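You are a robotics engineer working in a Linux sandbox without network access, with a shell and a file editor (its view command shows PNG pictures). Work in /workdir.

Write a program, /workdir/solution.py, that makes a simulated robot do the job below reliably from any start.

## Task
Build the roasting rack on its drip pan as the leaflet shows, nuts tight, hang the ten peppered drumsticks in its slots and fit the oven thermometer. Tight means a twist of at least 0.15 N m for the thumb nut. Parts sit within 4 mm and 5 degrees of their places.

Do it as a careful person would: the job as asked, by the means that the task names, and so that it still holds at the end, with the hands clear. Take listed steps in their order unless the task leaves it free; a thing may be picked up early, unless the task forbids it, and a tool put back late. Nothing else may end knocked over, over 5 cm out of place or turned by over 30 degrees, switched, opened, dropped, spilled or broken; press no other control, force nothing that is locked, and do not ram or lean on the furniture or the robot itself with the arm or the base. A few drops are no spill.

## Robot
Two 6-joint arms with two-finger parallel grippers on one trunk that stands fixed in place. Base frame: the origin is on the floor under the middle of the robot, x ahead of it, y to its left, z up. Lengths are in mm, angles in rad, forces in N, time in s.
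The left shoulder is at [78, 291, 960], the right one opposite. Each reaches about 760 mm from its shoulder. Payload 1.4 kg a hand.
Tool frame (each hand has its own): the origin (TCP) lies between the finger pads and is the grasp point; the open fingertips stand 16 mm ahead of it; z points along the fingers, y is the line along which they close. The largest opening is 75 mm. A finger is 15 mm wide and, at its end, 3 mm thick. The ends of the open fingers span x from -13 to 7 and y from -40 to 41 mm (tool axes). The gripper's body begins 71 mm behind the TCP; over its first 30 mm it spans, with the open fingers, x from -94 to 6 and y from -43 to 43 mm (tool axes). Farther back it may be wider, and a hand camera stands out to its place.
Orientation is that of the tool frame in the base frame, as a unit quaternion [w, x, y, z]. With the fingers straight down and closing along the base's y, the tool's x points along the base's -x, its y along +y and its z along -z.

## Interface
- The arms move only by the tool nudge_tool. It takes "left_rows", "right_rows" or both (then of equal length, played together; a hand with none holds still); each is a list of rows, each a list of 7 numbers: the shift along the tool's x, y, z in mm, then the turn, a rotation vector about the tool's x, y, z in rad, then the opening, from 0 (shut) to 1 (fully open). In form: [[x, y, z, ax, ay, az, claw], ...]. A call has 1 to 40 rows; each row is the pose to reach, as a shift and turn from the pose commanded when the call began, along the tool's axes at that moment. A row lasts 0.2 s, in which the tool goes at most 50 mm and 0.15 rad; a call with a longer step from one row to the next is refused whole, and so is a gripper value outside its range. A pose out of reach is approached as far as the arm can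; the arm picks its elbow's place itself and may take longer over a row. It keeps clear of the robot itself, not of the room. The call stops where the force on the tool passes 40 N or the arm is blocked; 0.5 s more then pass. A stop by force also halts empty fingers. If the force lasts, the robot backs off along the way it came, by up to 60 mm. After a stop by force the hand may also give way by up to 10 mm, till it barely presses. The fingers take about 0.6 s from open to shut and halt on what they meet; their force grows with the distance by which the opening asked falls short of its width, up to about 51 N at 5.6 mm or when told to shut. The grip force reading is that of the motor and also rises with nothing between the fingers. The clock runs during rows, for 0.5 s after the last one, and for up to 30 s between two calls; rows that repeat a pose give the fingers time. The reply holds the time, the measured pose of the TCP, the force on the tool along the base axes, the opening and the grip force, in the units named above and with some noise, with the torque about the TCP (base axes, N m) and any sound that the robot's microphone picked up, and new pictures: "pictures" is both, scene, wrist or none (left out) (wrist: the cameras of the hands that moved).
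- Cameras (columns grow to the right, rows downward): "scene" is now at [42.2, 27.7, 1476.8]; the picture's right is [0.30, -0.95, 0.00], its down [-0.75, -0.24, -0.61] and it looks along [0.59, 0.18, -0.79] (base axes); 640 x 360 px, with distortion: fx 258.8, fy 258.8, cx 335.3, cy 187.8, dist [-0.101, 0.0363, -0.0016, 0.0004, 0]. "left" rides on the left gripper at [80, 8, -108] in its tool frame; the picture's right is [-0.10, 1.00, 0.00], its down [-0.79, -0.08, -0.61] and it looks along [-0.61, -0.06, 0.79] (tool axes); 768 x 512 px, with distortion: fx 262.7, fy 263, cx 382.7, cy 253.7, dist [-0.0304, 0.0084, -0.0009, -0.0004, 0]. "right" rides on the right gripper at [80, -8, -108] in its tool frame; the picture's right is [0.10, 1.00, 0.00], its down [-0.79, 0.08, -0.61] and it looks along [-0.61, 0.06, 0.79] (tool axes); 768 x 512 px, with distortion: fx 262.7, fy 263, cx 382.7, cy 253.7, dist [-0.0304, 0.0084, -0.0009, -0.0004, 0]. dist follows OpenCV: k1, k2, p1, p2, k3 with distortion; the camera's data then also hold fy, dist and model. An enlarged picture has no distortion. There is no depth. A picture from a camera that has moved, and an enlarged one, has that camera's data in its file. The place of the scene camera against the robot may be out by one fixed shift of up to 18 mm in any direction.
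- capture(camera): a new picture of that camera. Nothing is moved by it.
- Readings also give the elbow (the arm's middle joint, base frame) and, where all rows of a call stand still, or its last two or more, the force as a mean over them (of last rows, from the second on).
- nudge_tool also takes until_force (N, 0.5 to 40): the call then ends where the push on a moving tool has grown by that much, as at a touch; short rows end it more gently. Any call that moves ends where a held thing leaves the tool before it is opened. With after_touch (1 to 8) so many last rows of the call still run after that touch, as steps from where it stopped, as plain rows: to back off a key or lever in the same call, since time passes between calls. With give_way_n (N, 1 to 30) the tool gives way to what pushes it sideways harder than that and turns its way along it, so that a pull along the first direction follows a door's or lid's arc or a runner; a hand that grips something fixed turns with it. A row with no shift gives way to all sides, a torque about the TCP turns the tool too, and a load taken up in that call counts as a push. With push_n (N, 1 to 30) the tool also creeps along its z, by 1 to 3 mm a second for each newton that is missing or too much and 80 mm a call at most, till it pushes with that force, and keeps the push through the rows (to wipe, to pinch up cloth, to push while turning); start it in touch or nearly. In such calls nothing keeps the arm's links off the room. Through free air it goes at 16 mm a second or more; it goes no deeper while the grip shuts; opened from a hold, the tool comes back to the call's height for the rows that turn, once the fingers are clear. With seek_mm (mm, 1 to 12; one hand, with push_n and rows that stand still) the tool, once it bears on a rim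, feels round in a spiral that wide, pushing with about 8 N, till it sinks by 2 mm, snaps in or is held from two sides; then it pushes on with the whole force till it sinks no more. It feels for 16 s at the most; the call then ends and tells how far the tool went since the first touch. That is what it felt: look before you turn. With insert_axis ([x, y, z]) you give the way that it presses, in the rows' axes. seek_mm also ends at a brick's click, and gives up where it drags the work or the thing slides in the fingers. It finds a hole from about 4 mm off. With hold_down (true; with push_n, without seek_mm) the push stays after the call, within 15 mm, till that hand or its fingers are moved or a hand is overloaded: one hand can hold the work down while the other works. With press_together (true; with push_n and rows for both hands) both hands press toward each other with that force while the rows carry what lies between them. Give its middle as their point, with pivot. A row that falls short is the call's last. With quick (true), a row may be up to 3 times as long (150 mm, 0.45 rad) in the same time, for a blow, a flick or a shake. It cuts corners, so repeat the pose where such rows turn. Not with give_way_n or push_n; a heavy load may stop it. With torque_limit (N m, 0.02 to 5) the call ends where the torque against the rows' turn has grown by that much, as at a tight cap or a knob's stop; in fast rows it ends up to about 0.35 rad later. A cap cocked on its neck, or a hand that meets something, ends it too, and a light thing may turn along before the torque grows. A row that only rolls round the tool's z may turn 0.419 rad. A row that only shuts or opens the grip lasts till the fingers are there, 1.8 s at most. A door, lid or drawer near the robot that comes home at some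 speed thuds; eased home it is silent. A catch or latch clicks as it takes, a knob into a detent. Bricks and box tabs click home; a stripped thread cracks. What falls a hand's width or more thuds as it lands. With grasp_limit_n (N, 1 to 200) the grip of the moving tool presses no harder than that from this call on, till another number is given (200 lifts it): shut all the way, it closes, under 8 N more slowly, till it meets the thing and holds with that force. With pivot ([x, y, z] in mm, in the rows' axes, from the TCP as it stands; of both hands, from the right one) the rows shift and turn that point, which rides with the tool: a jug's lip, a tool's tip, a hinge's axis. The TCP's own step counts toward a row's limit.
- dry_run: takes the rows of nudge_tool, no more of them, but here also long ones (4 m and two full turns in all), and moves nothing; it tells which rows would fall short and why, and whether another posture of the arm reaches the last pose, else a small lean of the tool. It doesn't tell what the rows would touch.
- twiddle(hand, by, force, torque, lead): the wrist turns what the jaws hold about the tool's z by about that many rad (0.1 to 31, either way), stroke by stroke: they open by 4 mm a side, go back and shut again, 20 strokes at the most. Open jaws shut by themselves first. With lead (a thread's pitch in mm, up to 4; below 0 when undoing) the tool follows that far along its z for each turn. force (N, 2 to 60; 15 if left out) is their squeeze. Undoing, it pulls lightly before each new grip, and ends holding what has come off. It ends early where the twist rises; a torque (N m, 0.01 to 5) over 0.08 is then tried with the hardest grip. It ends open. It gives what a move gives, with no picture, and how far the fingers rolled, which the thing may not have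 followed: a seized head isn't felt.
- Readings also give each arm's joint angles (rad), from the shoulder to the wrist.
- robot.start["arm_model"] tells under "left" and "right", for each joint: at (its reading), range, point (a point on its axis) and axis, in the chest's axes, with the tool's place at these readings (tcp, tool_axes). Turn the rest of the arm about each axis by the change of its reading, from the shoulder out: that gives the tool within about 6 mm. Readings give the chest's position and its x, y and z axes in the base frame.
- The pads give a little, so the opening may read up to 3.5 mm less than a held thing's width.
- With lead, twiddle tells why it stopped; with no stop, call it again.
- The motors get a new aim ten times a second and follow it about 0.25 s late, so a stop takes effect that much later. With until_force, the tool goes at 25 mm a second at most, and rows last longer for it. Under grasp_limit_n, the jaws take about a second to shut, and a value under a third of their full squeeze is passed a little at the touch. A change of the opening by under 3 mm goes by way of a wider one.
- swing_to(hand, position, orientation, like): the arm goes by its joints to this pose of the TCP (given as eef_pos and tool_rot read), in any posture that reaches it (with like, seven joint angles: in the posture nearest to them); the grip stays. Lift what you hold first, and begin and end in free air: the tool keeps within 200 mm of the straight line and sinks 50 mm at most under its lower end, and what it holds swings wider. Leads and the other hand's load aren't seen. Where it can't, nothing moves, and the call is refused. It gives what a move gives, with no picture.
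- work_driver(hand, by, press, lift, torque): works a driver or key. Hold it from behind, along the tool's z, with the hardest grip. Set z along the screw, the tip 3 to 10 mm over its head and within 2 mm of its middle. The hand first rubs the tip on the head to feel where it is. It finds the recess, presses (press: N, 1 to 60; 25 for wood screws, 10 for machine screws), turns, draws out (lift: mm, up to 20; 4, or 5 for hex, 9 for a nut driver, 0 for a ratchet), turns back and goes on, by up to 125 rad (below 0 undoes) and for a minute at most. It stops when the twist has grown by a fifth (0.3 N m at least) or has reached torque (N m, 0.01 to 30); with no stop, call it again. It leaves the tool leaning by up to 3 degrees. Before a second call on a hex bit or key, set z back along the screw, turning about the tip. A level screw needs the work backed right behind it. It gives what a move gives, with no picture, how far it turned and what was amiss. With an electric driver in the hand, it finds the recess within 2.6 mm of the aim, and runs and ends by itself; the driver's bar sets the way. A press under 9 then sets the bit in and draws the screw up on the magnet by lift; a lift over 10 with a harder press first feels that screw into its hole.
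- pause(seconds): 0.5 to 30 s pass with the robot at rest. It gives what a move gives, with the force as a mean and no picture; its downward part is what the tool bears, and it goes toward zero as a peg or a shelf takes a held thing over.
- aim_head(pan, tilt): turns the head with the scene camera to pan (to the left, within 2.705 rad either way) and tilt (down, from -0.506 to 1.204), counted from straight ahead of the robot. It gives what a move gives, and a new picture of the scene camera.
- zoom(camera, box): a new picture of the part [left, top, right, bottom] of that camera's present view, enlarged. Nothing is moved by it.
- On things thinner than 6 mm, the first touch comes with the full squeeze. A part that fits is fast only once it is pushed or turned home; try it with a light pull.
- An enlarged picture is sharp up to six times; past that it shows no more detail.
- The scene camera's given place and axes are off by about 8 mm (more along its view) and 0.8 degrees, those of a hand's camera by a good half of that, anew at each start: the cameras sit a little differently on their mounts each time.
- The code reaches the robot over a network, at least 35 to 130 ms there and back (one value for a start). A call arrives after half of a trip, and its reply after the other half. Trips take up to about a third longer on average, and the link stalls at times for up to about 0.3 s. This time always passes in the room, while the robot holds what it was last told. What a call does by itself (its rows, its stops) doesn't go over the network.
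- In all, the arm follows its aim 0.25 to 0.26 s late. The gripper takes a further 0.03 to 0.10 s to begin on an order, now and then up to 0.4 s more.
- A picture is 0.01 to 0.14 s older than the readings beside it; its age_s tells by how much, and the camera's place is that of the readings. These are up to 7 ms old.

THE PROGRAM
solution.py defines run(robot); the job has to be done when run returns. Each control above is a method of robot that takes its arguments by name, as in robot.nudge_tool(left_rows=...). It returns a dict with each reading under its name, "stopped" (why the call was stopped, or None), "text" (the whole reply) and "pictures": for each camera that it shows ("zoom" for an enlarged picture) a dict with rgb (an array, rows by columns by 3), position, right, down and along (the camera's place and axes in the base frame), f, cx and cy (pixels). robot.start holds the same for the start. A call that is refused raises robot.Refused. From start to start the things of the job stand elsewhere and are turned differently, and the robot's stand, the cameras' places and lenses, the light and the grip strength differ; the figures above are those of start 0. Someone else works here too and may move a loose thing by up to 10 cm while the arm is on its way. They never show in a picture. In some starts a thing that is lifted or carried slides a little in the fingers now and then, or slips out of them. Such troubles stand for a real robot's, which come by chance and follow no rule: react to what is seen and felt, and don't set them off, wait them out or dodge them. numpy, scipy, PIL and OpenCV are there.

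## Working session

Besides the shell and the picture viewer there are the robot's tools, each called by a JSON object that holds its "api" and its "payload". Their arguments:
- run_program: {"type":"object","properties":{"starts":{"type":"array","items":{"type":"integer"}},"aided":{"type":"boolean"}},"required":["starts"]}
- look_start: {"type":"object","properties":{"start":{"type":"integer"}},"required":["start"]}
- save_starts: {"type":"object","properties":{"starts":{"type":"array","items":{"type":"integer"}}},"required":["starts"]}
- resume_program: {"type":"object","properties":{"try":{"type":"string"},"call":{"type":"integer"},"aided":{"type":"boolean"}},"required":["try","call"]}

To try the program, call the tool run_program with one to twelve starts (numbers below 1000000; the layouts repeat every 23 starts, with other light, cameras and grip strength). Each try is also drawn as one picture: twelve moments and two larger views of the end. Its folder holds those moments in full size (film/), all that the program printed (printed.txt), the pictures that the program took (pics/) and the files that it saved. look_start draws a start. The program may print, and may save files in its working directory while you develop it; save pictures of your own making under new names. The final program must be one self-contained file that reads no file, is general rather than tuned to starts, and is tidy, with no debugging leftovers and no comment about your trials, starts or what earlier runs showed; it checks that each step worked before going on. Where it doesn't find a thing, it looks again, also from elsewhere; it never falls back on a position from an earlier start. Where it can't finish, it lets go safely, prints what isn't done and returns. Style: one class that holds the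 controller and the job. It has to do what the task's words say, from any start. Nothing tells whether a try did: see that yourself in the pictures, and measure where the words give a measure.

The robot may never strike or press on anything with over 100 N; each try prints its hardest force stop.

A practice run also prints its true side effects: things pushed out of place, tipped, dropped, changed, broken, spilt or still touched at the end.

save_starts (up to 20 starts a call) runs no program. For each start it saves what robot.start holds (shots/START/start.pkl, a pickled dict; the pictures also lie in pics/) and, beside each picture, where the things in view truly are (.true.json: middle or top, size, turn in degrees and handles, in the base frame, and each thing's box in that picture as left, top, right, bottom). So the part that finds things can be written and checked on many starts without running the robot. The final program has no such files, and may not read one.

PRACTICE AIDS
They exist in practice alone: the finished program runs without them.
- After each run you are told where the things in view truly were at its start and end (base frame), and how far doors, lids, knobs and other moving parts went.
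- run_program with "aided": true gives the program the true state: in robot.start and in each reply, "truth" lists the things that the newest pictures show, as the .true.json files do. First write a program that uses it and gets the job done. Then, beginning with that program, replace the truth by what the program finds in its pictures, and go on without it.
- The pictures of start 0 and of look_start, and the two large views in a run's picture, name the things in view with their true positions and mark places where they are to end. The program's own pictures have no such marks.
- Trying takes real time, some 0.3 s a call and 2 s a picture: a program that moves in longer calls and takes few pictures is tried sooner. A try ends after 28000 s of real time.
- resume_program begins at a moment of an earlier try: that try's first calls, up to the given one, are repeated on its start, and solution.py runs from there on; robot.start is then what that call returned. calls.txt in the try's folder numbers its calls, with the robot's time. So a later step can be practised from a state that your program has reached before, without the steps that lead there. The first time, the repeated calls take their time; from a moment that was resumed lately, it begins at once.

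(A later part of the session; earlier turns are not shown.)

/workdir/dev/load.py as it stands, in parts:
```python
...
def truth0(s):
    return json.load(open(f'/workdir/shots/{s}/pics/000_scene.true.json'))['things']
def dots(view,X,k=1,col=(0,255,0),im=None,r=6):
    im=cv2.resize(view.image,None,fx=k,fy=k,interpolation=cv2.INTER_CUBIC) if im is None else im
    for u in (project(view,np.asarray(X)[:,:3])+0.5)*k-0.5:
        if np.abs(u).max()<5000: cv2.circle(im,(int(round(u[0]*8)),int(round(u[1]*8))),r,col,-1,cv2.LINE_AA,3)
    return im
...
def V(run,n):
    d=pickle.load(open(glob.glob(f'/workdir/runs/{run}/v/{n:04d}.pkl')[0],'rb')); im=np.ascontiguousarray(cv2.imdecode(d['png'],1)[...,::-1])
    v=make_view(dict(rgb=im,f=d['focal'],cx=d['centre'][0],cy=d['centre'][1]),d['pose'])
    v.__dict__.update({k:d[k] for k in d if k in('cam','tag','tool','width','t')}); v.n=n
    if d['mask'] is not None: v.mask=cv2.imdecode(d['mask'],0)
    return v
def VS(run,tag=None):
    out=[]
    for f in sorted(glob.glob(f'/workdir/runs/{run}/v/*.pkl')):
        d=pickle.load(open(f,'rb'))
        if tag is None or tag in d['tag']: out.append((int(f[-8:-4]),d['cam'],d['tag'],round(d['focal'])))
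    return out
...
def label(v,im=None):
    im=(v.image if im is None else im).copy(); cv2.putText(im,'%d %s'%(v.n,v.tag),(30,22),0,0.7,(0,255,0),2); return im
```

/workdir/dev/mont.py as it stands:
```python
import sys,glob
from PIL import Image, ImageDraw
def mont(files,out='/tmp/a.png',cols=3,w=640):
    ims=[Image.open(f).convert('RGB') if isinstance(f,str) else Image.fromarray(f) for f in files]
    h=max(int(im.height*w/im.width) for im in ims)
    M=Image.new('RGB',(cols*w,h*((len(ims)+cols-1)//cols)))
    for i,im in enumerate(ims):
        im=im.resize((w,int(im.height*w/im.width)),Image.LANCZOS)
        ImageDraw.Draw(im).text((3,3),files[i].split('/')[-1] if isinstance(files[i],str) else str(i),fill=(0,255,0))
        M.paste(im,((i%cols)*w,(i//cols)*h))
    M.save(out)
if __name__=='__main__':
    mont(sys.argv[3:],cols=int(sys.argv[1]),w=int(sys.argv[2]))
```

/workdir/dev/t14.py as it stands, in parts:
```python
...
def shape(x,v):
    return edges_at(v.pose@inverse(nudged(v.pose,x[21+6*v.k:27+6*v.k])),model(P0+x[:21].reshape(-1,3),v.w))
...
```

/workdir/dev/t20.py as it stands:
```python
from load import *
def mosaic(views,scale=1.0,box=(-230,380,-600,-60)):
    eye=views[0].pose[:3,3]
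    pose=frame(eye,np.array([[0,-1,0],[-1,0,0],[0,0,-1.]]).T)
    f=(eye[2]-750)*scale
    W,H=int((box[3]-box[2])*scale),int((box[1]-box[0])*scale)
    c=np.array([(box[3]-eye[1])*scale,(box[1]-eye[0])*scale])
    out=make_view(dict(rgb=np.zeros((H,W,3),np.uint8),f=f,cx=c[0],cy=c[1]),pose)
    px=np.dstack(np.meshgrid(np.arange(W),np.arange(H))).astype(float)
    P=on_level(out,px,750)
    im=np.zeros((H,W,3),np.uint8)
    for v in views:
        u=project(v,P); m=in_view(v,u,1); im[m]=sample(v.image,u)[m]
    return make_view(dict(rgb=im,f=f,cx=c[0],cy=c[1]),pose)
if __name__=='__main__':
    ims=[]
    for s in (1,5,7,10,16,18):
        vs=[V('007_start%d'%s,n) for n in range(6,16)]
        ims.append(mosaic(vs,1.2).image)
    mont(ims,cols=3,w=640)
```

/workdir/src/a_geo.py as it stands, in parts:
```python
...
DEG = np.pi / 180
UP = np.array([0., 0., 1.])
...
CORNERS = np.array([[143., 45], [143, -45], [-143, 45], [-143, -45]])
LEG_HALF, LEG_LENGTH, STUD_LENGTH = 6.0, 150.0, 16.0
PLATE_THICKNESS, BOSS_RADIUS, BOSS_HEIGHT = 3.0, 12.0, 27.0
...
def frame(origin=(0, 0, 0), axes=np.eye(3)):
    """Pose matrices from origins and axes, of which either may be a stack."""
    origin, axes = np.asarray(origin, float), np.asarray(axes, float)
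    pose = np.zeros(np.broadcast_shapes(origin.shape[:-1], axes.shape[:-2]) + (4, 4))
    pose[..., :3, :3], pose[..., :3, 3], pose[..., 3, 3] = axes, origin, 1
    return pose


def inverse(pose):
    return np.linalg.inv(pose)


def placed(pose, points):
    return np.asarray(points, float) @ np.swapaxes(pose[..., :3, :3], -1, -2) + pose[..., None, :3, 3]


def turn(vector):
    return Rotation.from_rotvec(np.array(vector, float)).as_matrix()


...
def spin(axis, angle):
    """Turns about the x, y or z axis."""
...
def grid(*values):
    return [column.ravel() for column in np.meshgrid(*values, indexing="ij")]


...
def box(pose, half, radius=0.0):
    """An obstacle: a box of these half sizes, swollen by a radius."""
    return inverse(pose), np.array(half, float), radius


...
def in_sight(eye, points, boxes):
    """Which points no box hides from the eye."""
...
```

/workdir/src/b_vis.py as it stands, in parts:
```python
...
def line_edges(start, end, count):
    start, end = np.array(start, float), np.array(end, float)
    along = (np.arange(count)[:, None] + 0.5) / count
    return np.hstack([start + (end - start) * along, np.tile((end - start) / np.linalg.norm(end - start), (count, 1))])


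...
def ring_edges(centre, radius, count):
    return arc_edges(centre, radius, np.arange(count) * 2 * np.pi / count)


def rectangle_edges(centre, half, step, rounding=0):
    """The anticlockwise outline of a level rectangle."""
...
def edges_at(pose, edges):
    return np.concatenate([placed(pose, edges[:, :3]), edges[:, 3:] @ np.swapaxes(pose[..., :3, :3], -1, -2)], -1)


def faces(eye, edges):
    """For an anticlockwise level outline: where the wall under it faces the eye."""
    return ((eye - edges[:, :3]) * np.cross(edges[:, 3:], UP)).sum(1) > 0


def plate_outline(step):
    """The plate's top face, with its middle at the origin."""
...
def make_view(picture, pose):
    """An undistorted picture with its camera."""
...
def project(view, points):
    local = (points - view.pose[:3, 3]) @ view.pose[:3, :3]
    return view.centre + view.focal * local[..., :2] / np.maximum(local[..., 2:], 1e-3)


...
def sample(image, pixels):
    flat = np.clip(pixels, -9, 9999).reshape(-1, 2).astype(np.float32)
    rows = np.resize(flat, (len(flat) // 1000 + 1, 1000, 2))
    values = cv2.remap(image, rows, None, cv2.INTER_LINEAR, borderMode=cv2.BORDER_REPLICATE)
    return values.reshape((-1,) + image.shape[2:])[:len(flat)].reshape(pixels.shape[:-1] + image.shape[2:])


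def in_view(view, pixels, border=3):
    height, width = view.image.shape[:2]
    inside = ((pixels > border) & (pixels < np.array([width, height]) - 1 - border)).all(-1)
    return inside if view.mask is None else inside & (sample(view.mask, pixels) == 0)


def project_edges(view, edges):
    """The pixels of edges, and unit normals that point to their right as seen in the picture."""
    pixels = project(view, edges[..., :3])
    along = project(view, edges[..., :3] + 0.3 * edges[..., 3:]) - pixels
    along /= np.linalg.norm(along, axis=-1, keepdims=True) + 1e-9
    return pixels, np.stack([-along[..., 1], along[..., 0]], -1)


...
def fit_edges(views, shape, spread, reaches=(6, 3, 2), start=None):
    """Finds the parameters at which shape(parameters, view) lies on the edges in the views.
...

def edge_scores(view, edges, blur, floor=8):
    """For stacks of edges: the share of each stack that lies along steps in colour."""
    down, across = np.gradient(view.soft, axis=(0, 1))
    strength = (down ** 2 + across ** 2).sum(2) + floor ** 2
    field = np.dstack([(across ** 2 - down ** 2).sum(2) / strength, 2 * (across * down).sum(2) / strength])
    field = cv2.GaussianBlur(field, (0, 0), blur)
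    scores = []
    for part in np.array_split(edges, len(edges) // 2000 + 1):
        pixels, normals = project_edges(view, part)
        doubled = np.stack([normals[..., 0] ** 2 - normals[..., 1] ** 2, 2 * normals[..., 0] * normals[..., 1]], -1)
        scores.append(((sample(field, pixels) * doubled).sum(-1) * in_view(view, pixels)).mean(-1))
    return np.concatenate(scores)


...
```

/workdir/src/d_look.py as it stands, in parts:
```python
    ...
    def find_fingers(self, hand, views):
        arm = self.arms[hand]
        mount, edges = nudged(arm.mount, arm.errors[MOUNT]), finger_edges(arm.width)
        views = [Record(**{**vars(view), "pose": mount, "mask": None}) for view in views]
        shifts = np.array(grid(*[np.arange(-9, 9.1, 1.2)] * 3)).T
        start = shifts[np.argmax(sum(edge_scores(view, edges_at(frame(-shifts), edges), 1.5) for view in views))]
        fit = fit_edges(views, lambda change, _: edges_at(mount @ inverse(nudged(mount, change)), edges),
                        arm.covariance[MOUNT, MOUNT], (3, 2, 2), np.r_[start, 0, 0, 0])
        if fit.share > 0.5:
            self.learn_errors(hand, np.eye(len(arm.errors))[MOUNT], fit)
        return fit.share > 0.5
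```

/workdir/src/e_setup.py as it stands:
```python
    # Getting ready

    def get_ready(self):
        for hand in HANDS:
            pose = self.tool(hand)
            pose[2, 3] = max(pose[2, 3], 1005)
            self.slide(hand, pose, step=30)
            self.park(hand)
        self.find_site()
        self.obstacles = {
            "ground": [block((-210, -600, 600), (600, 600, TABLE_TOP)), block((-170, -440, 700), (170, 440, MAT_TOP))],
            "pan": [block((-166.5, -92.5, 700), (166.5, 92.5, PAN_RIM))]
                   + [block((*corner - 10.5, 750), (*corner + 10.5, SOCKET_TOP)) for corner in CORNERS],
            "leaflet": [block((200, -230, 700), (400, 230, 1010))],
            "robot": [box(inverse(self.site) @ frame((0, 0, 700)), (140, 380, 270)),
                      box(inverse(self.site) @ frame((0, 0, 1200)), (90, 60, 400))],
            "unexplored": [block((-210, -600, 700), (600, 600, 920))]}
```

View /tmp/a.png

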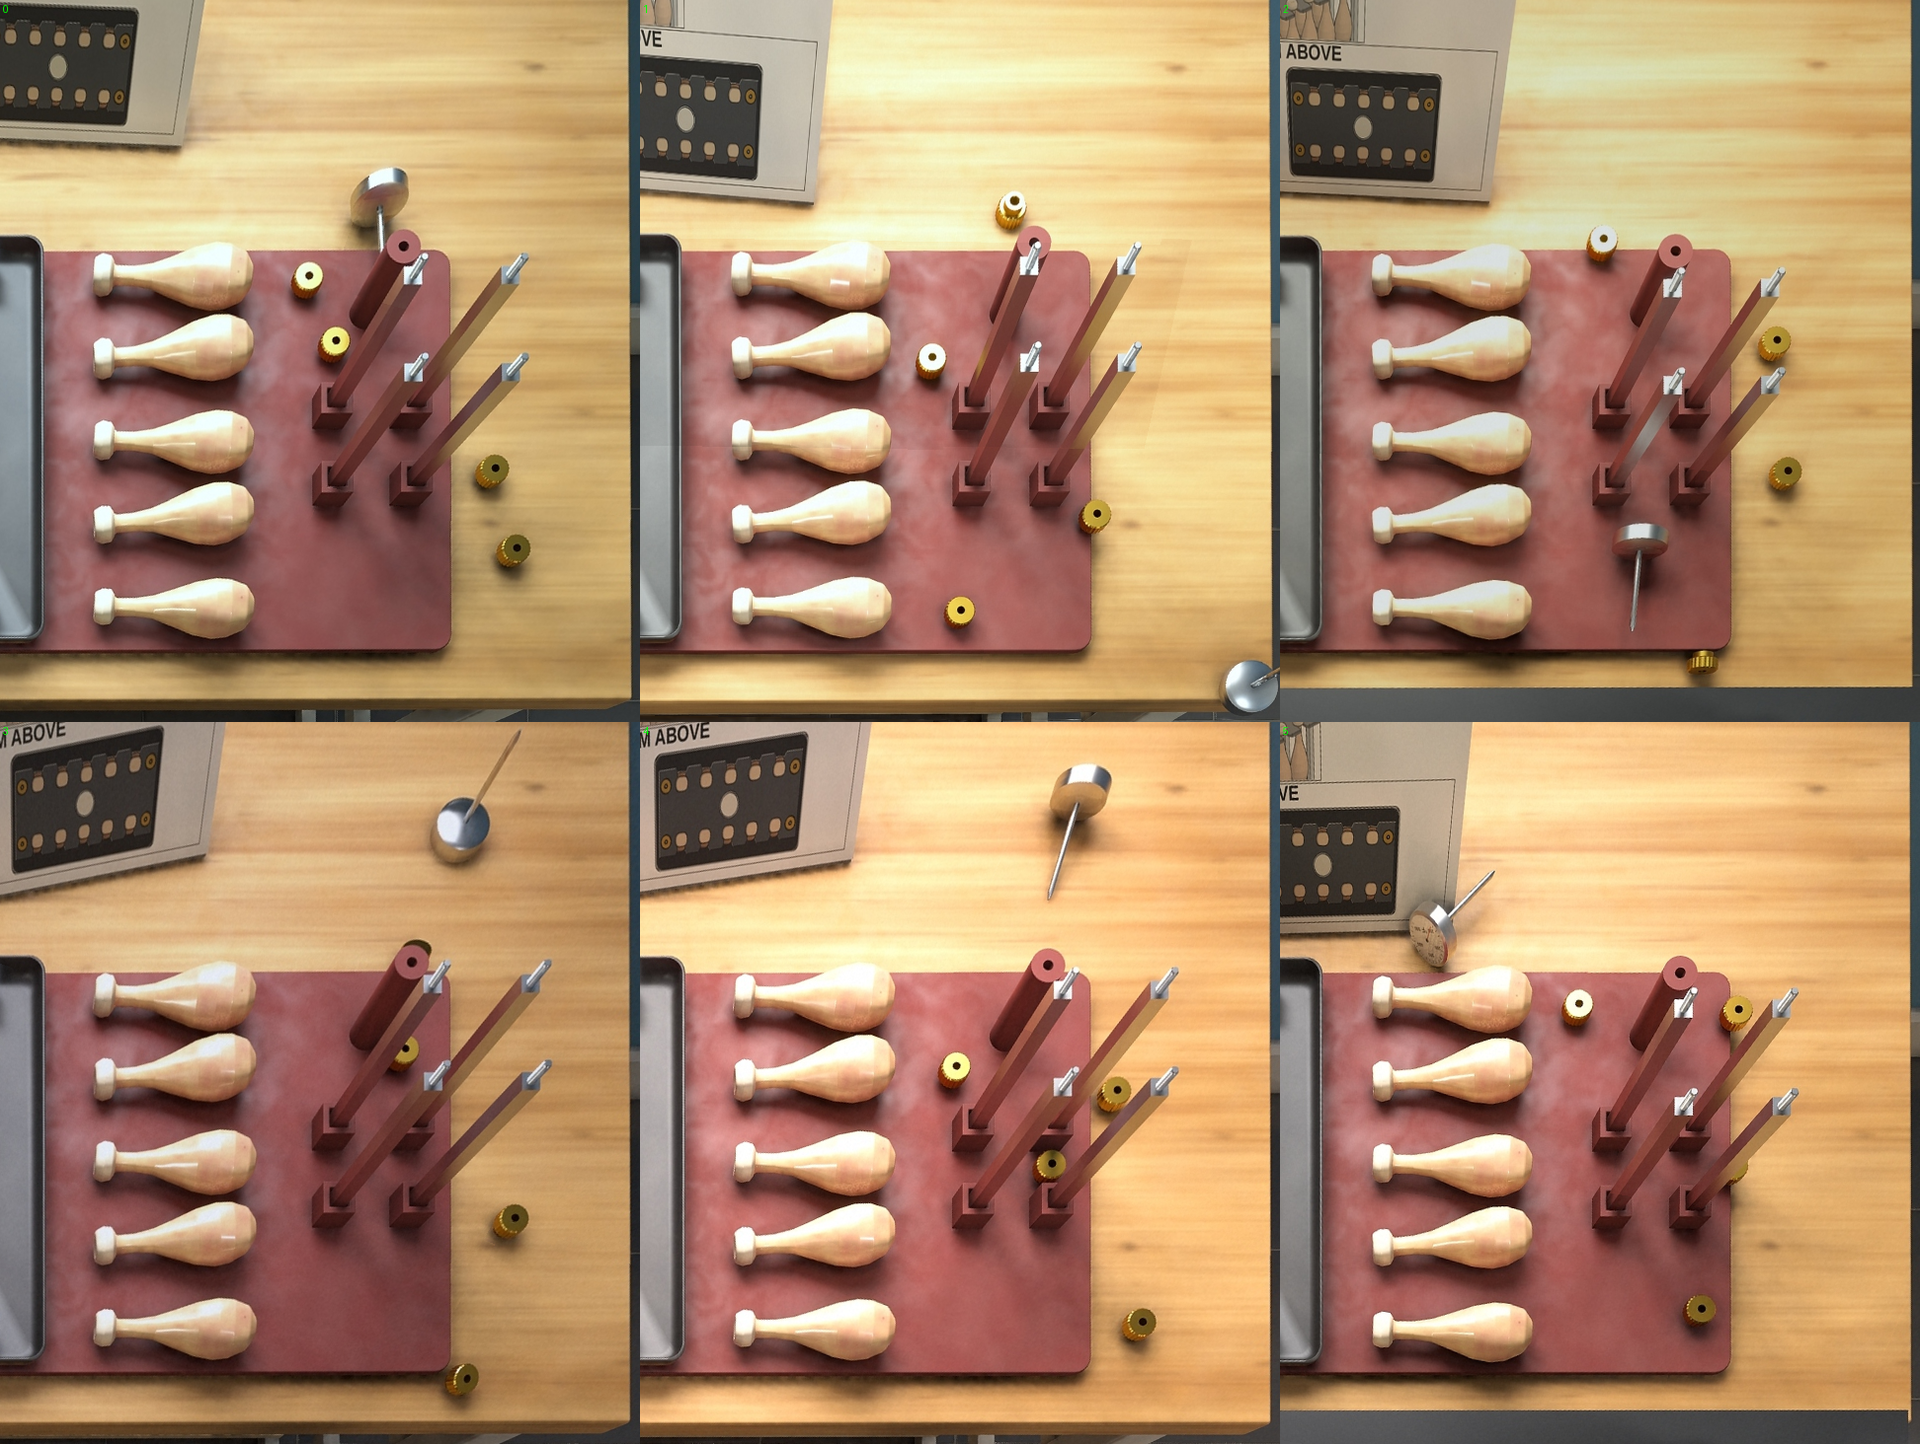

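```bash
cd /workdir/dev; cat > t21.py <<'E'
from load import *
def crop(run,P,half=30,k=None,cam='scene',ns=None):
    best=None
    for n,c,tag,f in VS(run):
        if ns and n not in ns: continue
        if cam and c!=cam: continue
        v=V(run,n); u=project(v,np.array([P],float))[0]; d=np.linalg.norm(v.pose[:3,3]-P); r=half*v.focal/d
        if in_view(v,u[None],r*0.6)[0] and (np.array(P)-v.pose[:3,3])@v.pose[:3,2]>0 and (best is None or r>best[0]): best=(r,v,u)
    r,v,u=best; s=200/r
    M=np.array([[s,0,200-s*u[0]],[0,s,200-s*u[1]]])
    im=cv2.warpAffine(v.image,M,(400,400),flags=cv2.INTER_CUBIC)
    w=make_view(dict(rgb=im,f=v.focal*s,cx=200+s*(v.centre[0]-u[0]),cy=200+s*(v.centre[1]-u[1])),v.pose); w.n=v.n; w.tag=''
    return w
if __name__=='__main__':
    L=[crop('007_start5',(200,-365,752)),crop('007_start7',(-182,-415,752)),crop('007_start1',(-5,-475,750)),crop('007_start7',(-95,-360,770),55),crop('007_start16',(290,-425,765),60),crop('007_start18',(195,-190,770),55),crop('007_start5',(-195,-570,765),55),crop('007_start1',(-140,-200,766),80)]
    mont([label(v) for v in L],cols=4,w=400)
E
python t21.py; python -c "
from load import *
for s in range(20):
    T=truth0(s); p=[t for t in T if 'plate' in t['name']]; th=[t for t in T if 'therm' in t['name']]
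    print(s,[np.array(t['centre'])-[0,365,0] for t in p],[(t['centre'],t['yaw'],t['tilt']) for t in th])
"
```

```text
0 [array([440., 130., 777.])] [([635.0, -286.0, 784.0], -63.0, 163)]
1 [array([440.,  30., 777.])] [([609.0, -346.0, 762.0], 93.0, 90)]
2 [array([440., 130., 777.])] [([635.0, -196.0, 758.0], -168.0, 65)]
3 [array([440.,  30., 777.])] [([619.0, -311.0, 758.0], 84.0, 65)]
4 [array([440.,  80., 777.])] [([530.0, -255.0, 772.0], -51.0, 90)]
5 [array([490., 130., 777.])] [([289.0, -444.0, 780.0], 160.0, 180)]
6 [array([390.,  30., 777.])] [([541.0, -346.0, 772.0], 150.0, 90)]
7 [array([390., 130., 777.])] [([269.0, -222.0, 772.0], 85.0, 90)]
8 [array([490.,  30., 777.])] [([669.0, -457.0, 780.0], -22.0, 180)]
9 [array([490.,  30., 777.])] [([657.0, -372.0, 758.0], -72.0, 65)]
10 [array([490., -20., 777.])] [([781.0, -470.0, 780.0], 154.0, 180)]
11 [array([490., -20., 777.])] [([324.0, -424.0, 762.0], -68.0, 90)]
12 [array([490., -70., 777.])] [([326.0, -383.0, 772.0], 160.0, 90)]
13 [array([490.,  30., 777.])] [([496.0, -505.0, 780.0], -123.0, 180)]
14 [array([440., -20., 777.])] [([269.0, -382.0, 758.0], 86.0, 65)]
15 [array([490., -70., 777.])] [([571.0, -380.0, 772.0], -114.0, 90)]
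16 [array([490., -20., 777.])] [([766.0, -437.0, 752.0], -114.0, 73)]
17 [array([490.,  30., 777.])] [([683.0, -329.0, 784.0], 145.0, 160)]
18 [array([390.,  80., 777.])] [([606.0, -130.0, 762.0], 46.0, 90)]
19 [array([490., -20., 777.])] [([670.0, -356.0, 758.0], 7.0, 65)]
```

View /tmp/a.png

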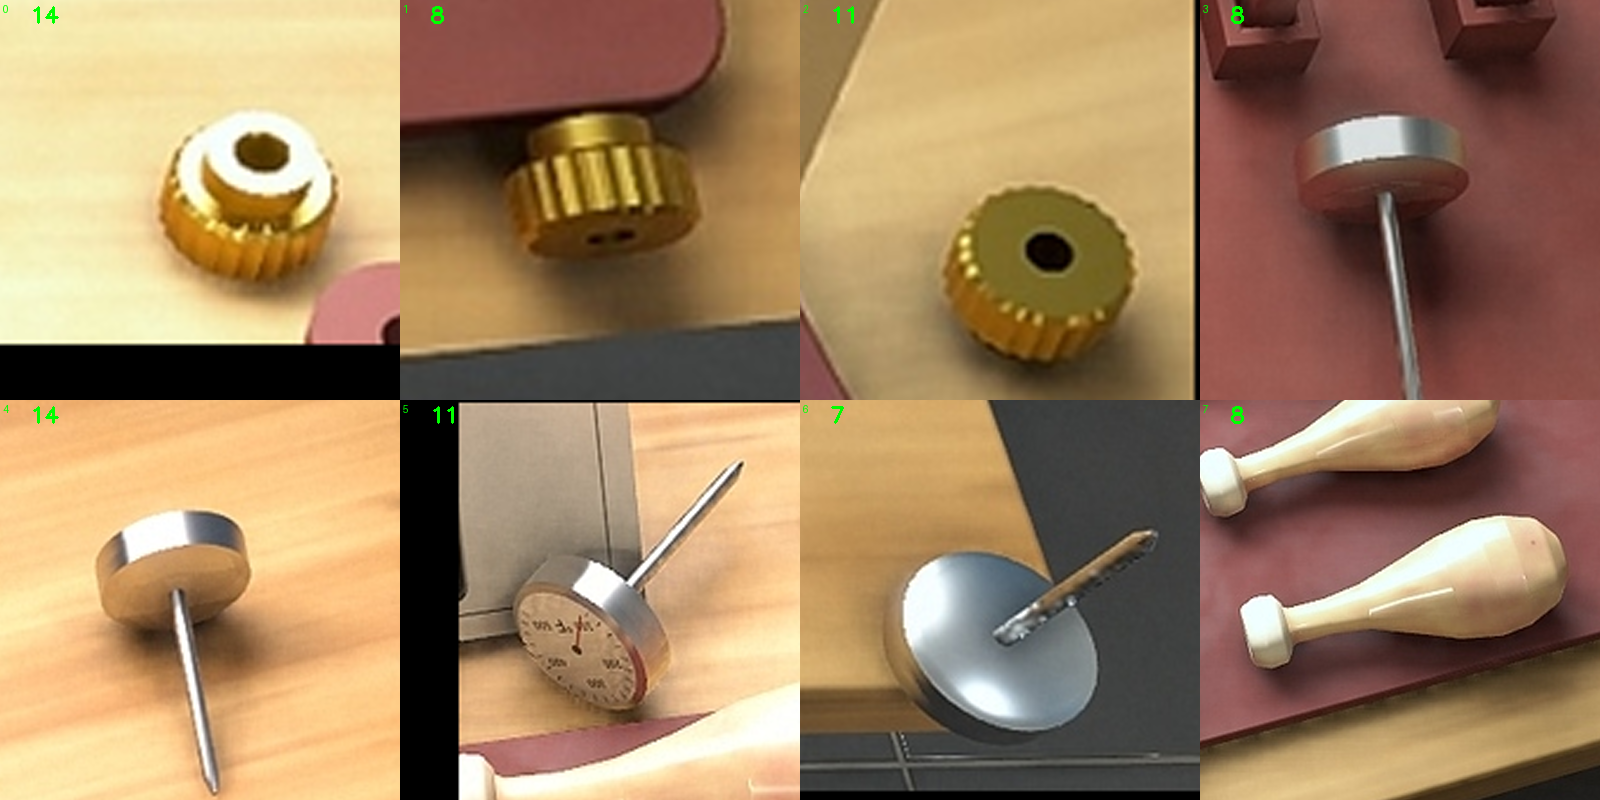

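```bash
cd /workdir/dev; cat > t22.py <<'E'
from load import *
from t20 import mosaic
ims=[]
for s in (1,5,7,10,16,18):
    v=mosaic([V('007_start%d'%s,n) for n in range(6,16)],0.9)
    c=v.soft+4
    gr=c[...,1]/c[...,0]; bg=c[...,2]/c[...,1]
    def at(x,y,z): u=project(v,np.array([[x,y,z]]))[0].astype(int); return '%.2f/%.2f/%3d'%(gr[u[1],u[0]],bg[u[1],u[0]],c[u[1],u[0],0])
    print(s,'mat',at(-130,-400,750),'wood',at(-100,-540,740),at(250,-280,740),'pan',at(-50,-70,755),'meat',at(-2,-235,785),'knuckle',at(-2,-144,778))
    ims.append(cv2.applyColorMap(np.clip(bg*200,0,255).astype(np.uint8),cv2.COLORMAP_TURBO)[...,::-1].copy())
mont(ims,cols=3,w=486)
E
python t22.py
```

```text
1 mat 0.64/0.96/123 wood 0.84/0.66/202 0.94/0.77/242 pan 1.07/1.03/136 meat 1.05/0.96/244 knuckle 1.06/1.00/243
5 mat 0.62/0.94/169 wood 0.86/0.68/243 0.96/0.78/250 pan 1.02/0.99/166 meat 1.03/0.99/250 knuckle 1.03/1.00/249
7 mat 0.59/0.91/136 wood 0.82/0.63/209 0.92/0.74/220 pan 1.01/0.95/136 meat 1.02/0.98/221 knuckle 1.02/1.00/221
10 mat 0.58/0.99/120 wood 0.79/0.67/203 0.84/0.76/227 pan 1.00/1.04/133 meat 0.98/0.94/232 knuckle 1.02/1.04/232
16 mat 0.57/0.94/159 wood 0.78/0.65/255 0.94/0.76/256 pan 0.95/0.99/175 meat 1.00/0.98/258 knuckle 1.00/1.00/258
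18 mat 0.59/0.95/ 92 wood 0.78/0.64/231 0.87/0.75/258 pan 0.99/0.99/140 meat 0.99/0.93/257 knuckle 1.00/0.99/257
```

View /tmp/a.png

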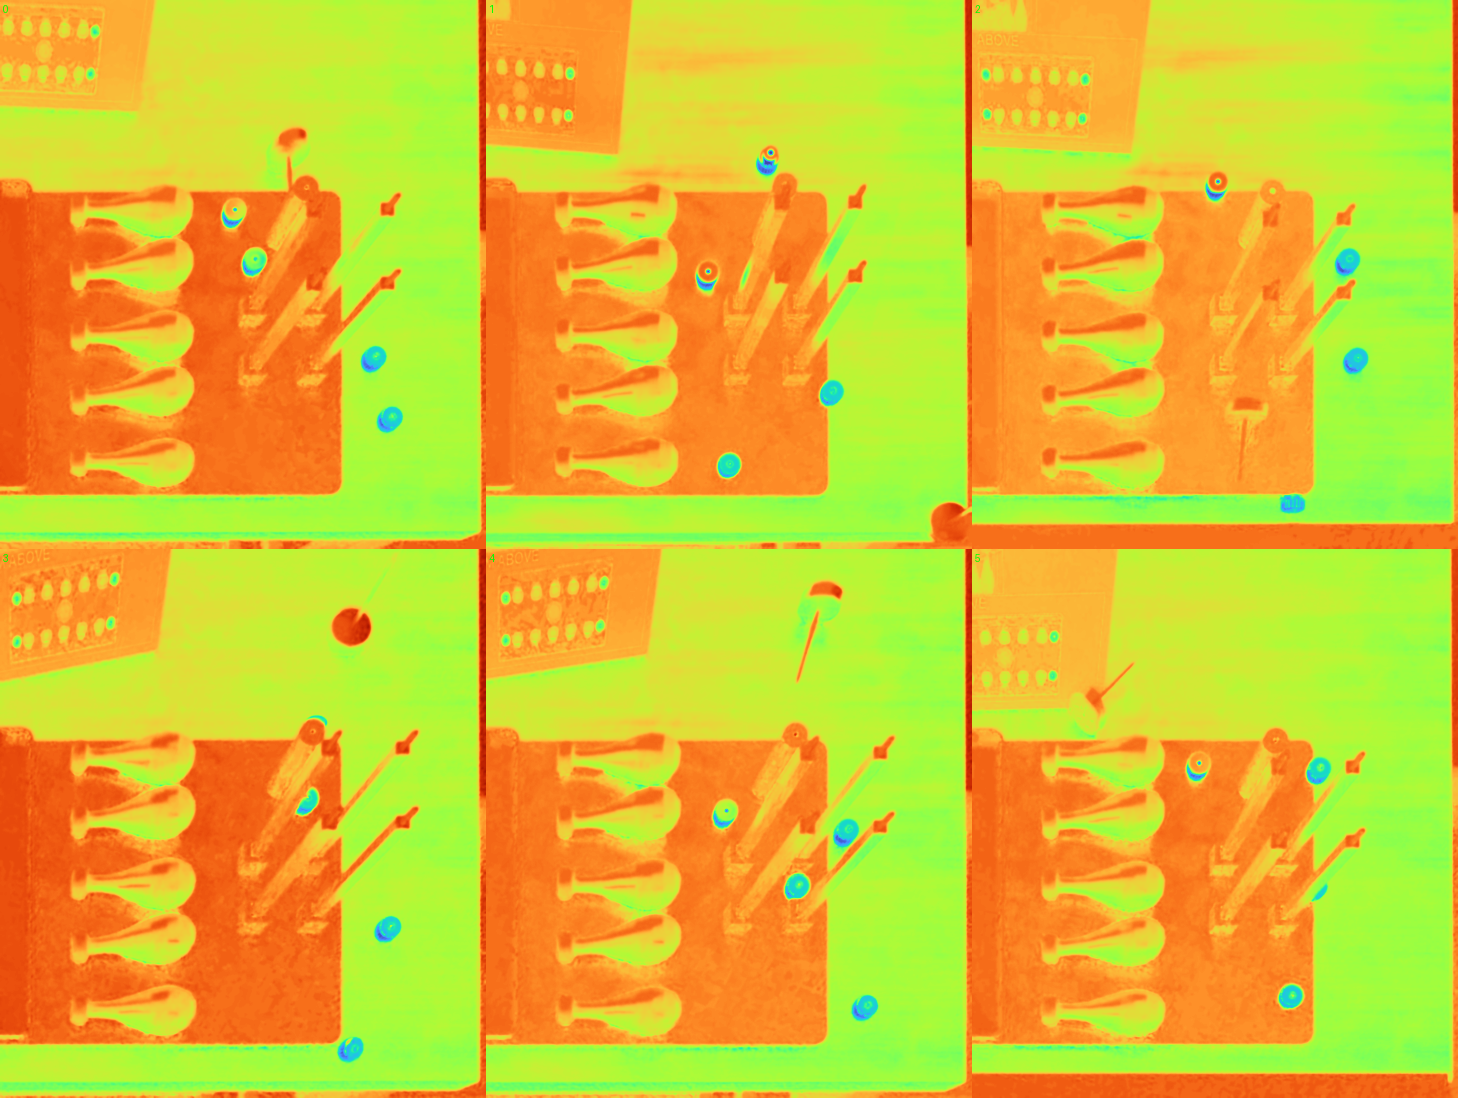

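```bash
cd /workdir/src; mv c_arm.py d_arm.py; mv d_look.py e_look.py; mv e_setup.py h_job.py
python - <<'E'
s=open('b_vis.py').read()
i=s.index('def edge_scores'); 
s=s[:i]+'''def edge_field(view, blur, floor=8):
    """Where the picture has steps in colour, and their direction as a doubled angle."""
    down, across = np.gradient(view.soft, axis=(0, 1))
    strength = (down ** 2 + across ** 2).sum(2) + floor ** 2
    field = np.dstack([(across ** 2 - down ** 2).sum(2) / strength, 2 * (across * down).sum(2) / strength])
    return cv2.GaussianBlur(field, (0, 0), blur)


def edge_scores(view, field, edges):
    """For stacks of edges: how much of each stack lies along steps in colour."""
    scores = []
    for part in np.array_split(edges, len(edges) // 2000 + 1):
        pixels, normals = project_edges(view, part)
        doubled = np.stack([normals[..., 0] ** 2 - normals[..., 1] ** 2, 2 * normals[..., 0] * normals[..., 1]], -1)
        scores.append(((sample(field, pixels) * doubled).sum(-1) * in_view(view, pixels)).mean(-1))
    return np.concatenate(scores)
'''
open('b_vis.py','w').write(s)
s=open('e_look.py').read()
s=s.replace("edge_scores(view, edges_at(frame(-shifts), edges), 1.5)","edge_scores(view, edge_field(view, 1.5), edges_at(frame(-shifts), edges))")
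open('e_look.py','w').write(s)
E
cat > c_parts.py <<'E'

# The parts. Each has its z axis along its length, pointing up once it is fitted.

def leg_edges(eye, step):
    corners = np.array([[1, 1], [-1, 1], [-1, -1], [1, -1]]) * LEG_HALF
    edges = [line_edges((*corner, 0), (*corner, LEG_LENGTH), int(60 / step)) for corner in corners
             if ((eye[:2] - corner) * corner > 0).any()]
    for z, shows in ((0, eye[2] < 0), (LEG_LENGTH, eye[2] > LEG_LENGTH)):
        end = rectangle_edges((0, 0, z), (LEG_HALF, LEG_HALF), step)
        edges.append(end[faces(eye, end) | shows])
    stud = turned_edges(((LEG_LENGTH + 2, 2.9), (LEG_LENGTH + STUD_LENGTH - 1, 2.9)), eye, step, ())
    return np.vstack(edges + [stud])


def turned_edges(profile, eye, step, rings):
    """What shows from the eye of a turned shape: the outline of its (height, radius) profile, and these rings."""
    heights, radii = np.array(profile, float).T
    edges = [np.zeros((0, 6))] + [ring_edges((0, 0, z), radius, int(6 * radius / step) + 4) for z, radius in rings]
    for (low, inner), (high, outer) in zip(profile, profile[1:]):
        cosine = (inner + (eye[2] - low) * (outer - inner) / max(high - low, 1e-3)) / max(np.hypot(*eye[:2]), 1e-3)
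        if high - low > 1 and abs(cosine) < 1:
            for angle in np.arctan2(eye[1], eye[0]) + np.array([-1, 1]) * np.arccos(cosine):
                outward = np.array([np.cos(angle), np.sin(angle), 0])
                edges.append(line_edges(inner * outward + low * UP, outer * outward + high * UP, int((high - low) / step) + 1))
    edges = np.vstack(edges)
    sight = eye - edges[:, :3]
    passed = edges[:, None, :3] + (sight / np.linalg.norm(sight, axis=1)[:, None])[:, None] * np.geomspace(1.5, 110, 22)[:, None]
    width = np.interp(passed[..., 2], heights, radii, left=0, right=0)
    hidden = (np.hypot(passed[..., 0], passed[..., 1]) < width - 0.3) & (passed[..., 2] < heights[-1] - 0.1)
    return edges[~hidden.any(1)]


def turned(profile, rings):
    return lambda eye, step: turned_edges(profile, eye, step, rings)


def plate_edges(eye, step):
    outline = plate_outline(3 * step)
    boss = turned_edges(((0, BOSS_RADIUS), (BOSS_HEIGHT, BOSS_RADIUS)), eye, step, ((BOSS_HEIGHT, BOSS_RADIUS),))
    return np.vstack([outline[~faces(eye, outline)], boss] + [ring_edges((*corner, 0), 4, 10) for corner in CORNERS])


def golden(colour):
    return colour[..., 2] < 0.42 * colour[..., 1]


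def grey(colour):
    return (colour[..., 1] > 0.85 * colour[..., 0]) & (colour[..., 2] > 0.85 * colour[..., 1])


def pale(colour):
    return (colour[..., 1] > 0.75 * colour[..., 0]) & (colour[..., 2] > 0.78 * colour[..., 1])


# outline: its edges as seen from a place. solids: swollen boxes (height of the middle, half sizes, swelling).
# tint: a colour that shows within reach of the height 'middle' on its axis. rests: the tilts, in
# degrees, at which it can lie, with the height of that middle and the turns that look different.
LEG = Record(name="leg", outline=leg_edges, solids=((75, (6, 6, 75), 0.5), (156, (0, 0, 7), 3)), tint=grey, middle=148, reach=6,
             rests=((0, 148, range(0, 90, 15)), (90, 6, range(0, 360, 5))), weight=0.15)
PLATE = Record(name="plate", outline=plate_edges, solids=((-1, (155, 67, 0), 3), (12, (0, 0, 4), 12.5)), tint=grey, middle=0, reach=6,
               rests=((0, 14, range(0, 180, 3)),), weight=0.6)
NUT = Record(name="nut", outline=turned(((0, 7), (5, 7), (5, 11.7), (15, 11.7)), ((0, 3.2), (0, 7), (5, 11.7), (15, 11.7), (15, 3.2))),
             solids=((7.5, (4, 4, 0), 8),), tint=golden, middle=9, reach=10,
             rests=((0, 9, [0]), (180, 6, [0]), (90, 12, range(0, 360, 20)), (45, 11, range(0, 360, 30))), weight=0.03)
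DRUMSTICK = Record(name="drumstick",
                   outline=turned(((-114, 8), (-110, 15), (-100, 21), (-86, 23), (-70, 20.5), (-50, 14), (-30, 8.5), (-12, 6.5),
                                   (-2, 7), (0, 10), (3, 13), (13, 13), (16, 10)), ((16, 10),)),
                   solids=((8, (4, 4, 0), 9), (-20, (0, 0, 16), 8), (-55, (0, 0, 5), 15), (-86, (0, 0, 5), 23)),
                   tint=pale, middle=-80, reach=12, rests=((97, 22, range(0, 360, 6)),), weight=0.1)
THERMOMETER = Record(name="thermometer",
                     outline=turned(((0, 0.5), (4, 2), (66, 2), (68, 22), (80, 22)), ((68, 22), (80, 22))),
                     solids=((33, (0, 0, 31), 2.5), (73, (13, 13, 0), 8)), tint=grey, middle=73, reach=22,
                     rests=((180, 7, [0]), (160, 13, range(0, 360, 30)), (90, 22, range(0, 360, 8)), (72, 23, range(0, 360, 8)),
                            (64, 23, range(0, 360, 8))), weight=0.04)


def part_boxes(kind, pose):
    return [box(pose @ frame((0, 0, z)), half, radius) for z, half, radius in kind.solids]


def part_balls(kind, pose):
    balls = []
    for z, half, radius in kind.solids:
        slim = max(half[:2]) < 8
        spans = [np.zeros(1) if slim and axis < 2 else np.linspace(-size, size, int(np.ceil(size / (6 if slim else 14))) + 1)
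                 for axis, size in enumerate(half)]
        centres = placed(pose, np.array(grid(*spans)).T + z * UP)
        balls.append(np.c_[centres, np.full(len(centres), radius + slim * 1.2 * half[0])])
    return np.vstack(balls)


def middle_of(kind, poses):
    return poses[..., :3, 3] + kind.middle * poses[..., :3, 2]


def resting_axes(kind):
    """Every way in which a part can lie: its axes, and the height of its middle."""
    ways = [(spin(2, yaw * DEG) @ spin(1, tilt * DEG), height) for tilt, height, yaws in kind.rests for yaw in yaws]
    return np.array([axes for axes, _ in ways]), np.array([height for _, height in ways], float)


def posed(kind, middles, axes):
    return frame(middles - kind.middle * axes[..., 2], axes)


def moved_about_middle(kind, pose, change):
    return posed(kind, middle_of(kind, pose) + change[..., :3], turn(change[..., 3:]) @ pose[..., :3, :3])


def pose_scores(view, field, kind, poses):
    """How well the part, at each of these poses, explains edges in the view."""
    eyes = ((view.pose[:3, 3] - poses[:, :3, 3])[:, None] @ poses[:, :3, :3])[:, 0]
    sectors = np.round(5 * eyes / np.linalg.norm(eyes, axis=1)[:, None]) @ [1, 16, 256]
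    scores = np.zeros(len(poses))
    for sector in np.unique(sectors):
        group = sectors == sector
        scores[group] = edge_scores(view, field, edges_at(poses[group], kind.outline(eyes[group].mean(0), 5)))
    return scores


def fit_part(views, kind, pose, spread, boxes=(), reaches=(5, 3, 2)):
    """Fits a part's pose, of which the spread is given about its middle, to its edges in the views."""
    outlines = {}
    for view in views:
        edges = kind.outline(placed(inverse(pose), [view.pose[:3, 3]])[0], 2.5)
        outlines[id(view)] = edges[in_sight(view.pose[:3, 3], placed(pose, edges[:, :3]), boxes)]
    fit = fit_edges(views, lambda change, view: edges_at(moved_about_middle(kind, pose, change), outlines[id(view)]), spread, reaches)
    fit.pose = moved_about_middle(kind, pose, fit.values)
    return fit


def apart(kind, poses, scores, gap, most):
    """The best poses, no two of which are alike."""
    ends = np.hstack([middle_of(kind, poses), 30 * poses[:, :3, 2]])
    chosen, scores = [], scores.copy()
    while len(chosen) < most and scores.max(initial=-1) > 0:
        chosen.append(np.argmax(scores))
        scores[np.linalg.norm(ends - ends[chosen[-1]], axis=1) < gap] = -1
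    return poses[chosen]


def search(view, kind, spots, boxes, random, most=12):
    """Parts that lie at any of these spots on the ground, as fits, the best first."""
    scale = view.focal / np.median(np.linalg.norm(spots - view.pose[:3, 3], axis=1))
    tinted = cv2.GaussianBlur(kind.tint(view.soft + 4).astype(np.float32), (0, 0), kind.reach * scale / 2)
    poses = []
    for axes, height in zip(*resting_axes(kind)):
        pixels = project(view, spots + height * UP)
        likely = (sample(tinted, pixels) > 0.06) & in_view(view, pixels)
        poses.append(posed(kind, spots[likely] + height * UP, axes))
    poses = np.concatenate(poses)
    if not len(poses):
        return []
    poses = apart(kind, poses, pose_scores(view, edge_field(view, 2 * scale), kind, poses), 14, 5 * most)
    field = edge_field(view, max(1, 0.9 * scale))
    for size in (1, 0.5):
        tried = moved_about_middle(kind, poses[:, None], size * random.normal(size=(len(poses), 60, 6)) * [2, 2, 1, 0.05, 0.05, 0.05])
        scores = pose_scores(view, field, kind, tried.reshape(-1, 4, 4)).reshape(len(poses), -1)
        poses = tried[np.arange(len(poses)), scores.argmax(1)]
    fits = [fit_part([view], kind, pose, [4, 4, 2, 0.1, 0.1, 0.1], boxes, (3, 2, 2)) for pose in apart(kind, poses, scores.max(1), 10, 2 * most)]
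    for fit in fits:
        fit.score = pose_scores(view, field, kind, fit.pose[None])[0]
    return sorted(fits, key=lambda fit: -fit.score)
E
cd ../dev; cat > t23.py <<'E'
from load import *
def stitched(views,focal=1000):
    base=views[0]; k=focal/base.focal
    cs=np.vstack([(np.array([[0,0],v.image.shape[1::-1]])-v.centre)/v.focal*focal for v in views[1:]])
    lo,hi=cs.min(0),cs.max(0); size=tuple((hi-lo).astype(int)); im=np.zeros((size[1],size[0],3),np.uint8)
    for v in views[1:]:
        s=focal/v.focal; M=np.array([[s,0,-lo[0]-s*v.centre[0]],[0,s,-lo[1]-s*v.centre[1]]])
        cv2.warpAffine(v.image,M,size,im,cv2.INTER_LINEAR,cv2.BORDER_TRANSPARENT)
    return make_view(dict(rgb=im,f=focal,cx=-lo[0],cy=-lo[1]),base.pose)
def ground(x,y):
    return np.where((np.abs(x)<170)&(np.abs(y)<440),750.,740.)
def show(v,kind,pose,im,col=(0,255,0),k=1):
    return dots(v,edges_at(pose,kind.outline(placed(inverse(pose),[v.pose[:3,3]])[0],2.5)),k,col,im,r=5)
if __name__=='__main__':
  rng=np.random.default_rng(0); ims=[]
  for s in map(int,sys.argv[2:]):
    v=stitched([V('007_start%d'%s,n) for n in range(6,16)]); im=v.image.copy()
    x,y=grid(np.arange(-220,340,4.),np.arange(-590,-110,4.)); spots=np.c_[x,y,ground(x,y)]
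    for kind,n in ((LEG,4),(NUT,4),(DRUMSTICK,5),(THERMOMETER,1)):
        if kind.name[0] not in sys.argv[1]: continue
        t=time.time(); fits=search(v,kind,spots,[],rng,n+2); kept=[]
        for f in fits:
            if all(np.linalg.norm(middle_of(kind,f.pose)-middle_of(kind,g.pose))>20 for g in kept): kept.append(f)
        print(s,kind.name,'%.1fs'%(time.time()-t),' | '.join('%s t%d %.2f %.2f'%(middle_of(kind,f.pose).round().astype(int),np.arccos(f.pose[2,2])/DEG,f.score,f.share) for f in kept[:n+1]))
        for f in kept[:n]: show(v,kind,f.pose,im)
    ims.append(im)
  mont(ims,cols=2,w=900)
E
python t23.py lndt 1 7
```

```text
Traceback (most recent call last):
  File "/workdir/dev/t23.py", line 21, in <module>
    t=time.time(); fits=search(v,kind,spots,[],rng,n+2); kept=[]
                        ~~~~~~^^^^^^^^^^^^^^^^^^^^^^^^^
  File "src", line 583, in search
  File "src", line 533, in moved_about_middle
  File "src", line 77, in turn
  File "scipy/spatial/transform/_rotation.pyx", line 1280, in scipy.spatial.transform._rotation.Rotation.from_rotvec
ValueError: Expected `rot_vec` to have shape (3,) or (N, 3), got (30, 60, 3)
```

```bash
cd /workdir/src; python - <<'E'
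s=open('a_geo.py').read()
s=s.replace("""    return Rotation.from_rotvec(np.array(vector, float)).as_matrix()""","""    vector = np.array(vector, float)
    return Rotation.from_rotvec(vector.reshape(-1, 3)).as_matrix().reshape(vector.shape + (3,))""")
open('a_geo.py','w').write(s)
E
cd ../dev; python t23.py lndt 1 7 5 10 16 18
```

```text
1 leg 2.6s [ 267 -166  746] t88 0.61 0.71 | [ 269 -139  745] t88 0.57 0.68 | [  30 -400  899] t5 0.57 0.87 | [ 267 -117  748] t87 0.46 0.64 | [ 141 -154  756] t94 0.43 0.48
1 nut 0.4s [ 135 -314  759] t4 0.70 0.69 | [  82 -337  758] t2 0.69 0.65 | [ -18 -474  750] t6 0.57 0.85 | [ -84 -494  747] t5 0.56 0.85
1 drumstick 5.3s [-143 -232  773] t89 0.72 0.92 | [ -65 -232  772] t90 0.71 0.86 | [  -5 -232  771] t89 0.71 0.93 | [  72 -231  770] t107 0.68 0.83 | [ 128 -231  772] t100 0.61 0.77 | [ 102 -176  770] t101 0.56 0.70
1 thermometer 11.7s [ 201 -374  762] t88 0.47 0.77 | [-148 -152  771] t75 0.34 0.26
7 leg 3.6s [ 218 -212  747] t87 0.59 0.72 | [ 221 -165  747] t91 0.56 0.71 | [ 223 -119  746] t93 0.47 0.59 | [  31 -401  897] t4 0.46 0.70 | [-127 -141  756] t86 0.39 0.43
7 nut 0.4s [ 174 -330  750] t2 0.58 0.66 | [ -19 -486  747] t5 0.57 0.85 | [  91 -477  747] t1 0.57 0.88
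7 drumstick 6.7s [ -65 -231  772] t106 0.79 0.87 | [-142 -231  773] t104 0.77 0.95 | [  -5 -232  769] t100 0.75 0.94 | [  72 -233  770] t89 0.70 0.88 | [ 130 -233  771] t89 0.66 0.79 | [ 100 -175  772] t101 0.58 0.62
7 thermometer 16.3s [ -86 -357  768] t89 0.53 0.75 | [ 125 -151  773] t69 0.39 0.47
5 leg 3.1s [ 221 -169  744] t92 0.60 0.68 | [ 230 -132  745] t93 0.54 0.47 | [ 216 -204  747] t93 0.53 0.68 | [ 142 -152  757] t84 0.42 0.54 | [  80 -141  757] t96 0.41 0.38
5 nut 0.4s [-141 -326  758] t6 0.72 0.69 | [  68 -303  758] t3 0.68 0.75 | [ -57 -443  750] t4 0.63 0.77 | [ 199 -372  750] t7 0.51 0.70
5 drumstick 6.5s [-143 -232  773] t102 0.79 0.93 | [  -6 -232  772] t102 0.75 0.88 | [ -65 -232  772] t87 0.75 0.94 | [  72 -233  769] t95 0.70 0.83 | [ 129 -232  771] t97 0.59 0.77 | [ 100 -174  772] t101 0.59 0.63
5 thermometer 14.0s [-199 -576  746] t178 0.59 0.74 | [ 196 -210  762] t89 0.38 0.48
10 leg 2.7s [ -34 -399  898] t5 0.58 0.87 | [  30 -399  899] t6 0.57 0.84 | [ 269 -186  744] t94 0.54 0.67 | [ 273 -215  746] t91 0.53 0.67 | [ 264 -163  744] t90 0.48 0.69
10 nut 0.5s [ -42 -490  750] t2 0.57 0.79 | [-175 -450  749] t9 0.44 0.76
10 drumstick 4.8s [-142 -232  772] t93 0.72 0.89 | [  -6 -232  772] t95 0.70 0.88 | [ -66 -232  773] t95 0.70 0.88 | [  71 -233  772] t97 0.64 0.77 | [ 131 -232  769] t104 0.58 0.77 | [  96 -177  773] t104 0.49 0.44
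10 thermometer 13.5s [ 293 -450  746] t179 0.63 0.71 | [ 273 -439  761] t56 0.53 0.63
16 leg 2.6s [ 266 -194  745] t94 0.55 0.75 | [ 262 -170  745] t94 0.51 0.70 | [  29 -400  898] t3 0.48 0.77 | [ 271 -235  746] t92 0.47 0.69 | [  29 -334  899] t4 0.46 0.78
16 nut 0.4s [  78 -320  759] t3 0.67 0.68 | [-128 -481  748] t5 0.57 0.83 | [  65 -459  750] t6 0.55 0.74 | [  -2 -399  759] t3 0.52 0.73
16 drumstick 4.7s [-143 -232  772] t92 0.74 0.88 | [ -66 -231  773] t91 0.73 0.87 | [  -6 -232  770] t92 0.71 0.85 | [  71 -232  771] t105 0.66 0.77 | [ 131 -233  769] t94 0.60 0.81 | [  78 -161  771] t101 0.51 0.55
16 thermometer 12.2s [ 307 -424  762] t70 0.62 0.81 | [ 287 -419  760] t97 0.51 0.45
18 leg 2.8s [ 212 -184  746] t86 0.54 0.75 | [  28 -399  900] t3 0.50 0.81 | [ 212 -205  747] t84 0.47 0.65 | [ 143 -153  756] t85 0.42 0.50 | [  73 -154  756] t94 0.41 0.49
18 nut 0.4s [ 131 -307  759] t3 0.66 0.64 | [ 132 -443  752] t3 0.63 0.81 | [-120 -409  758] t3 0.50 0.76
18 drumstick 4.4s [ -65 -231  772] t106 0.77 0.91 | [-141 -232  770] t89 0.76 0.83 | [  -6 -231  771] t103 0.74 0.90 | [  70 -231  772] t108 0.74 0.90 | [ 130 -233  771] t90 0.64 0.80 | [  85 -158  772] t103 0.48 0.50
18 thermometer 12.0s [ 192 -187  760] t87 0.47 0.66 | [-145 -146  771] t94 0.38 0.43
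```

```bash
cd /workdir/dev; cat > t24.py <<'E'
from load import *
from t21 import crop
from t23 import *
Z=np.array([-114,-110,-100,-88,-76,-62,-48,-34,-20,-8,-1,0,3,13,16.]); R0=np.array([8,15,21,23,22,18,13.5,9.5,7,6.5,7,10,13,13,10.])
def outl(R,sq,eye,step=2.5):
    S=np.array([sq,1,1]); E=turned_edges(list(zip(Z,R)),eye/S,step,((16,R[-1]),)); E=E*np.r_[S,S]; return E
ims=[]
for s in (1,7,16):
    run='007_start%d'%s; T=truth0(s); pc=np.array([t for t in T if 'plate' in t['name']][0]['centre'])-[0,365,777]
    for t in T:
        if 'drum' in t['name'] and abs(t['centre'][0]-pc[0]+140)<10 and t['centre'][1]<pc[1]:
            c=np.array(t['centre'])-pc; A=spin(2,(t['yaw']+180)*DEG)@spin(1,93*DEG); P=frame(c+49*A[:,2],A); print(s,c,t['yaw'])
            for ns in (range(6,16),[35],[39],[43]):
                try: v=crop(run,c,80,cam=None,ns=ns)
                except Exception as e: continue
                ims.append(dots(v,edges_at(P,outl(R0,0.8,placed(inverse(P),[v.pose[:3,3]])[0])),r=8))
mont(ims,cols=4,w=400)
E
python t24.py
```

```text
1 [-140. -201.  766.] -92.0
7 [-140. -201.  766.] -92.0
16 [-140. -201.  766.] -92.0
```

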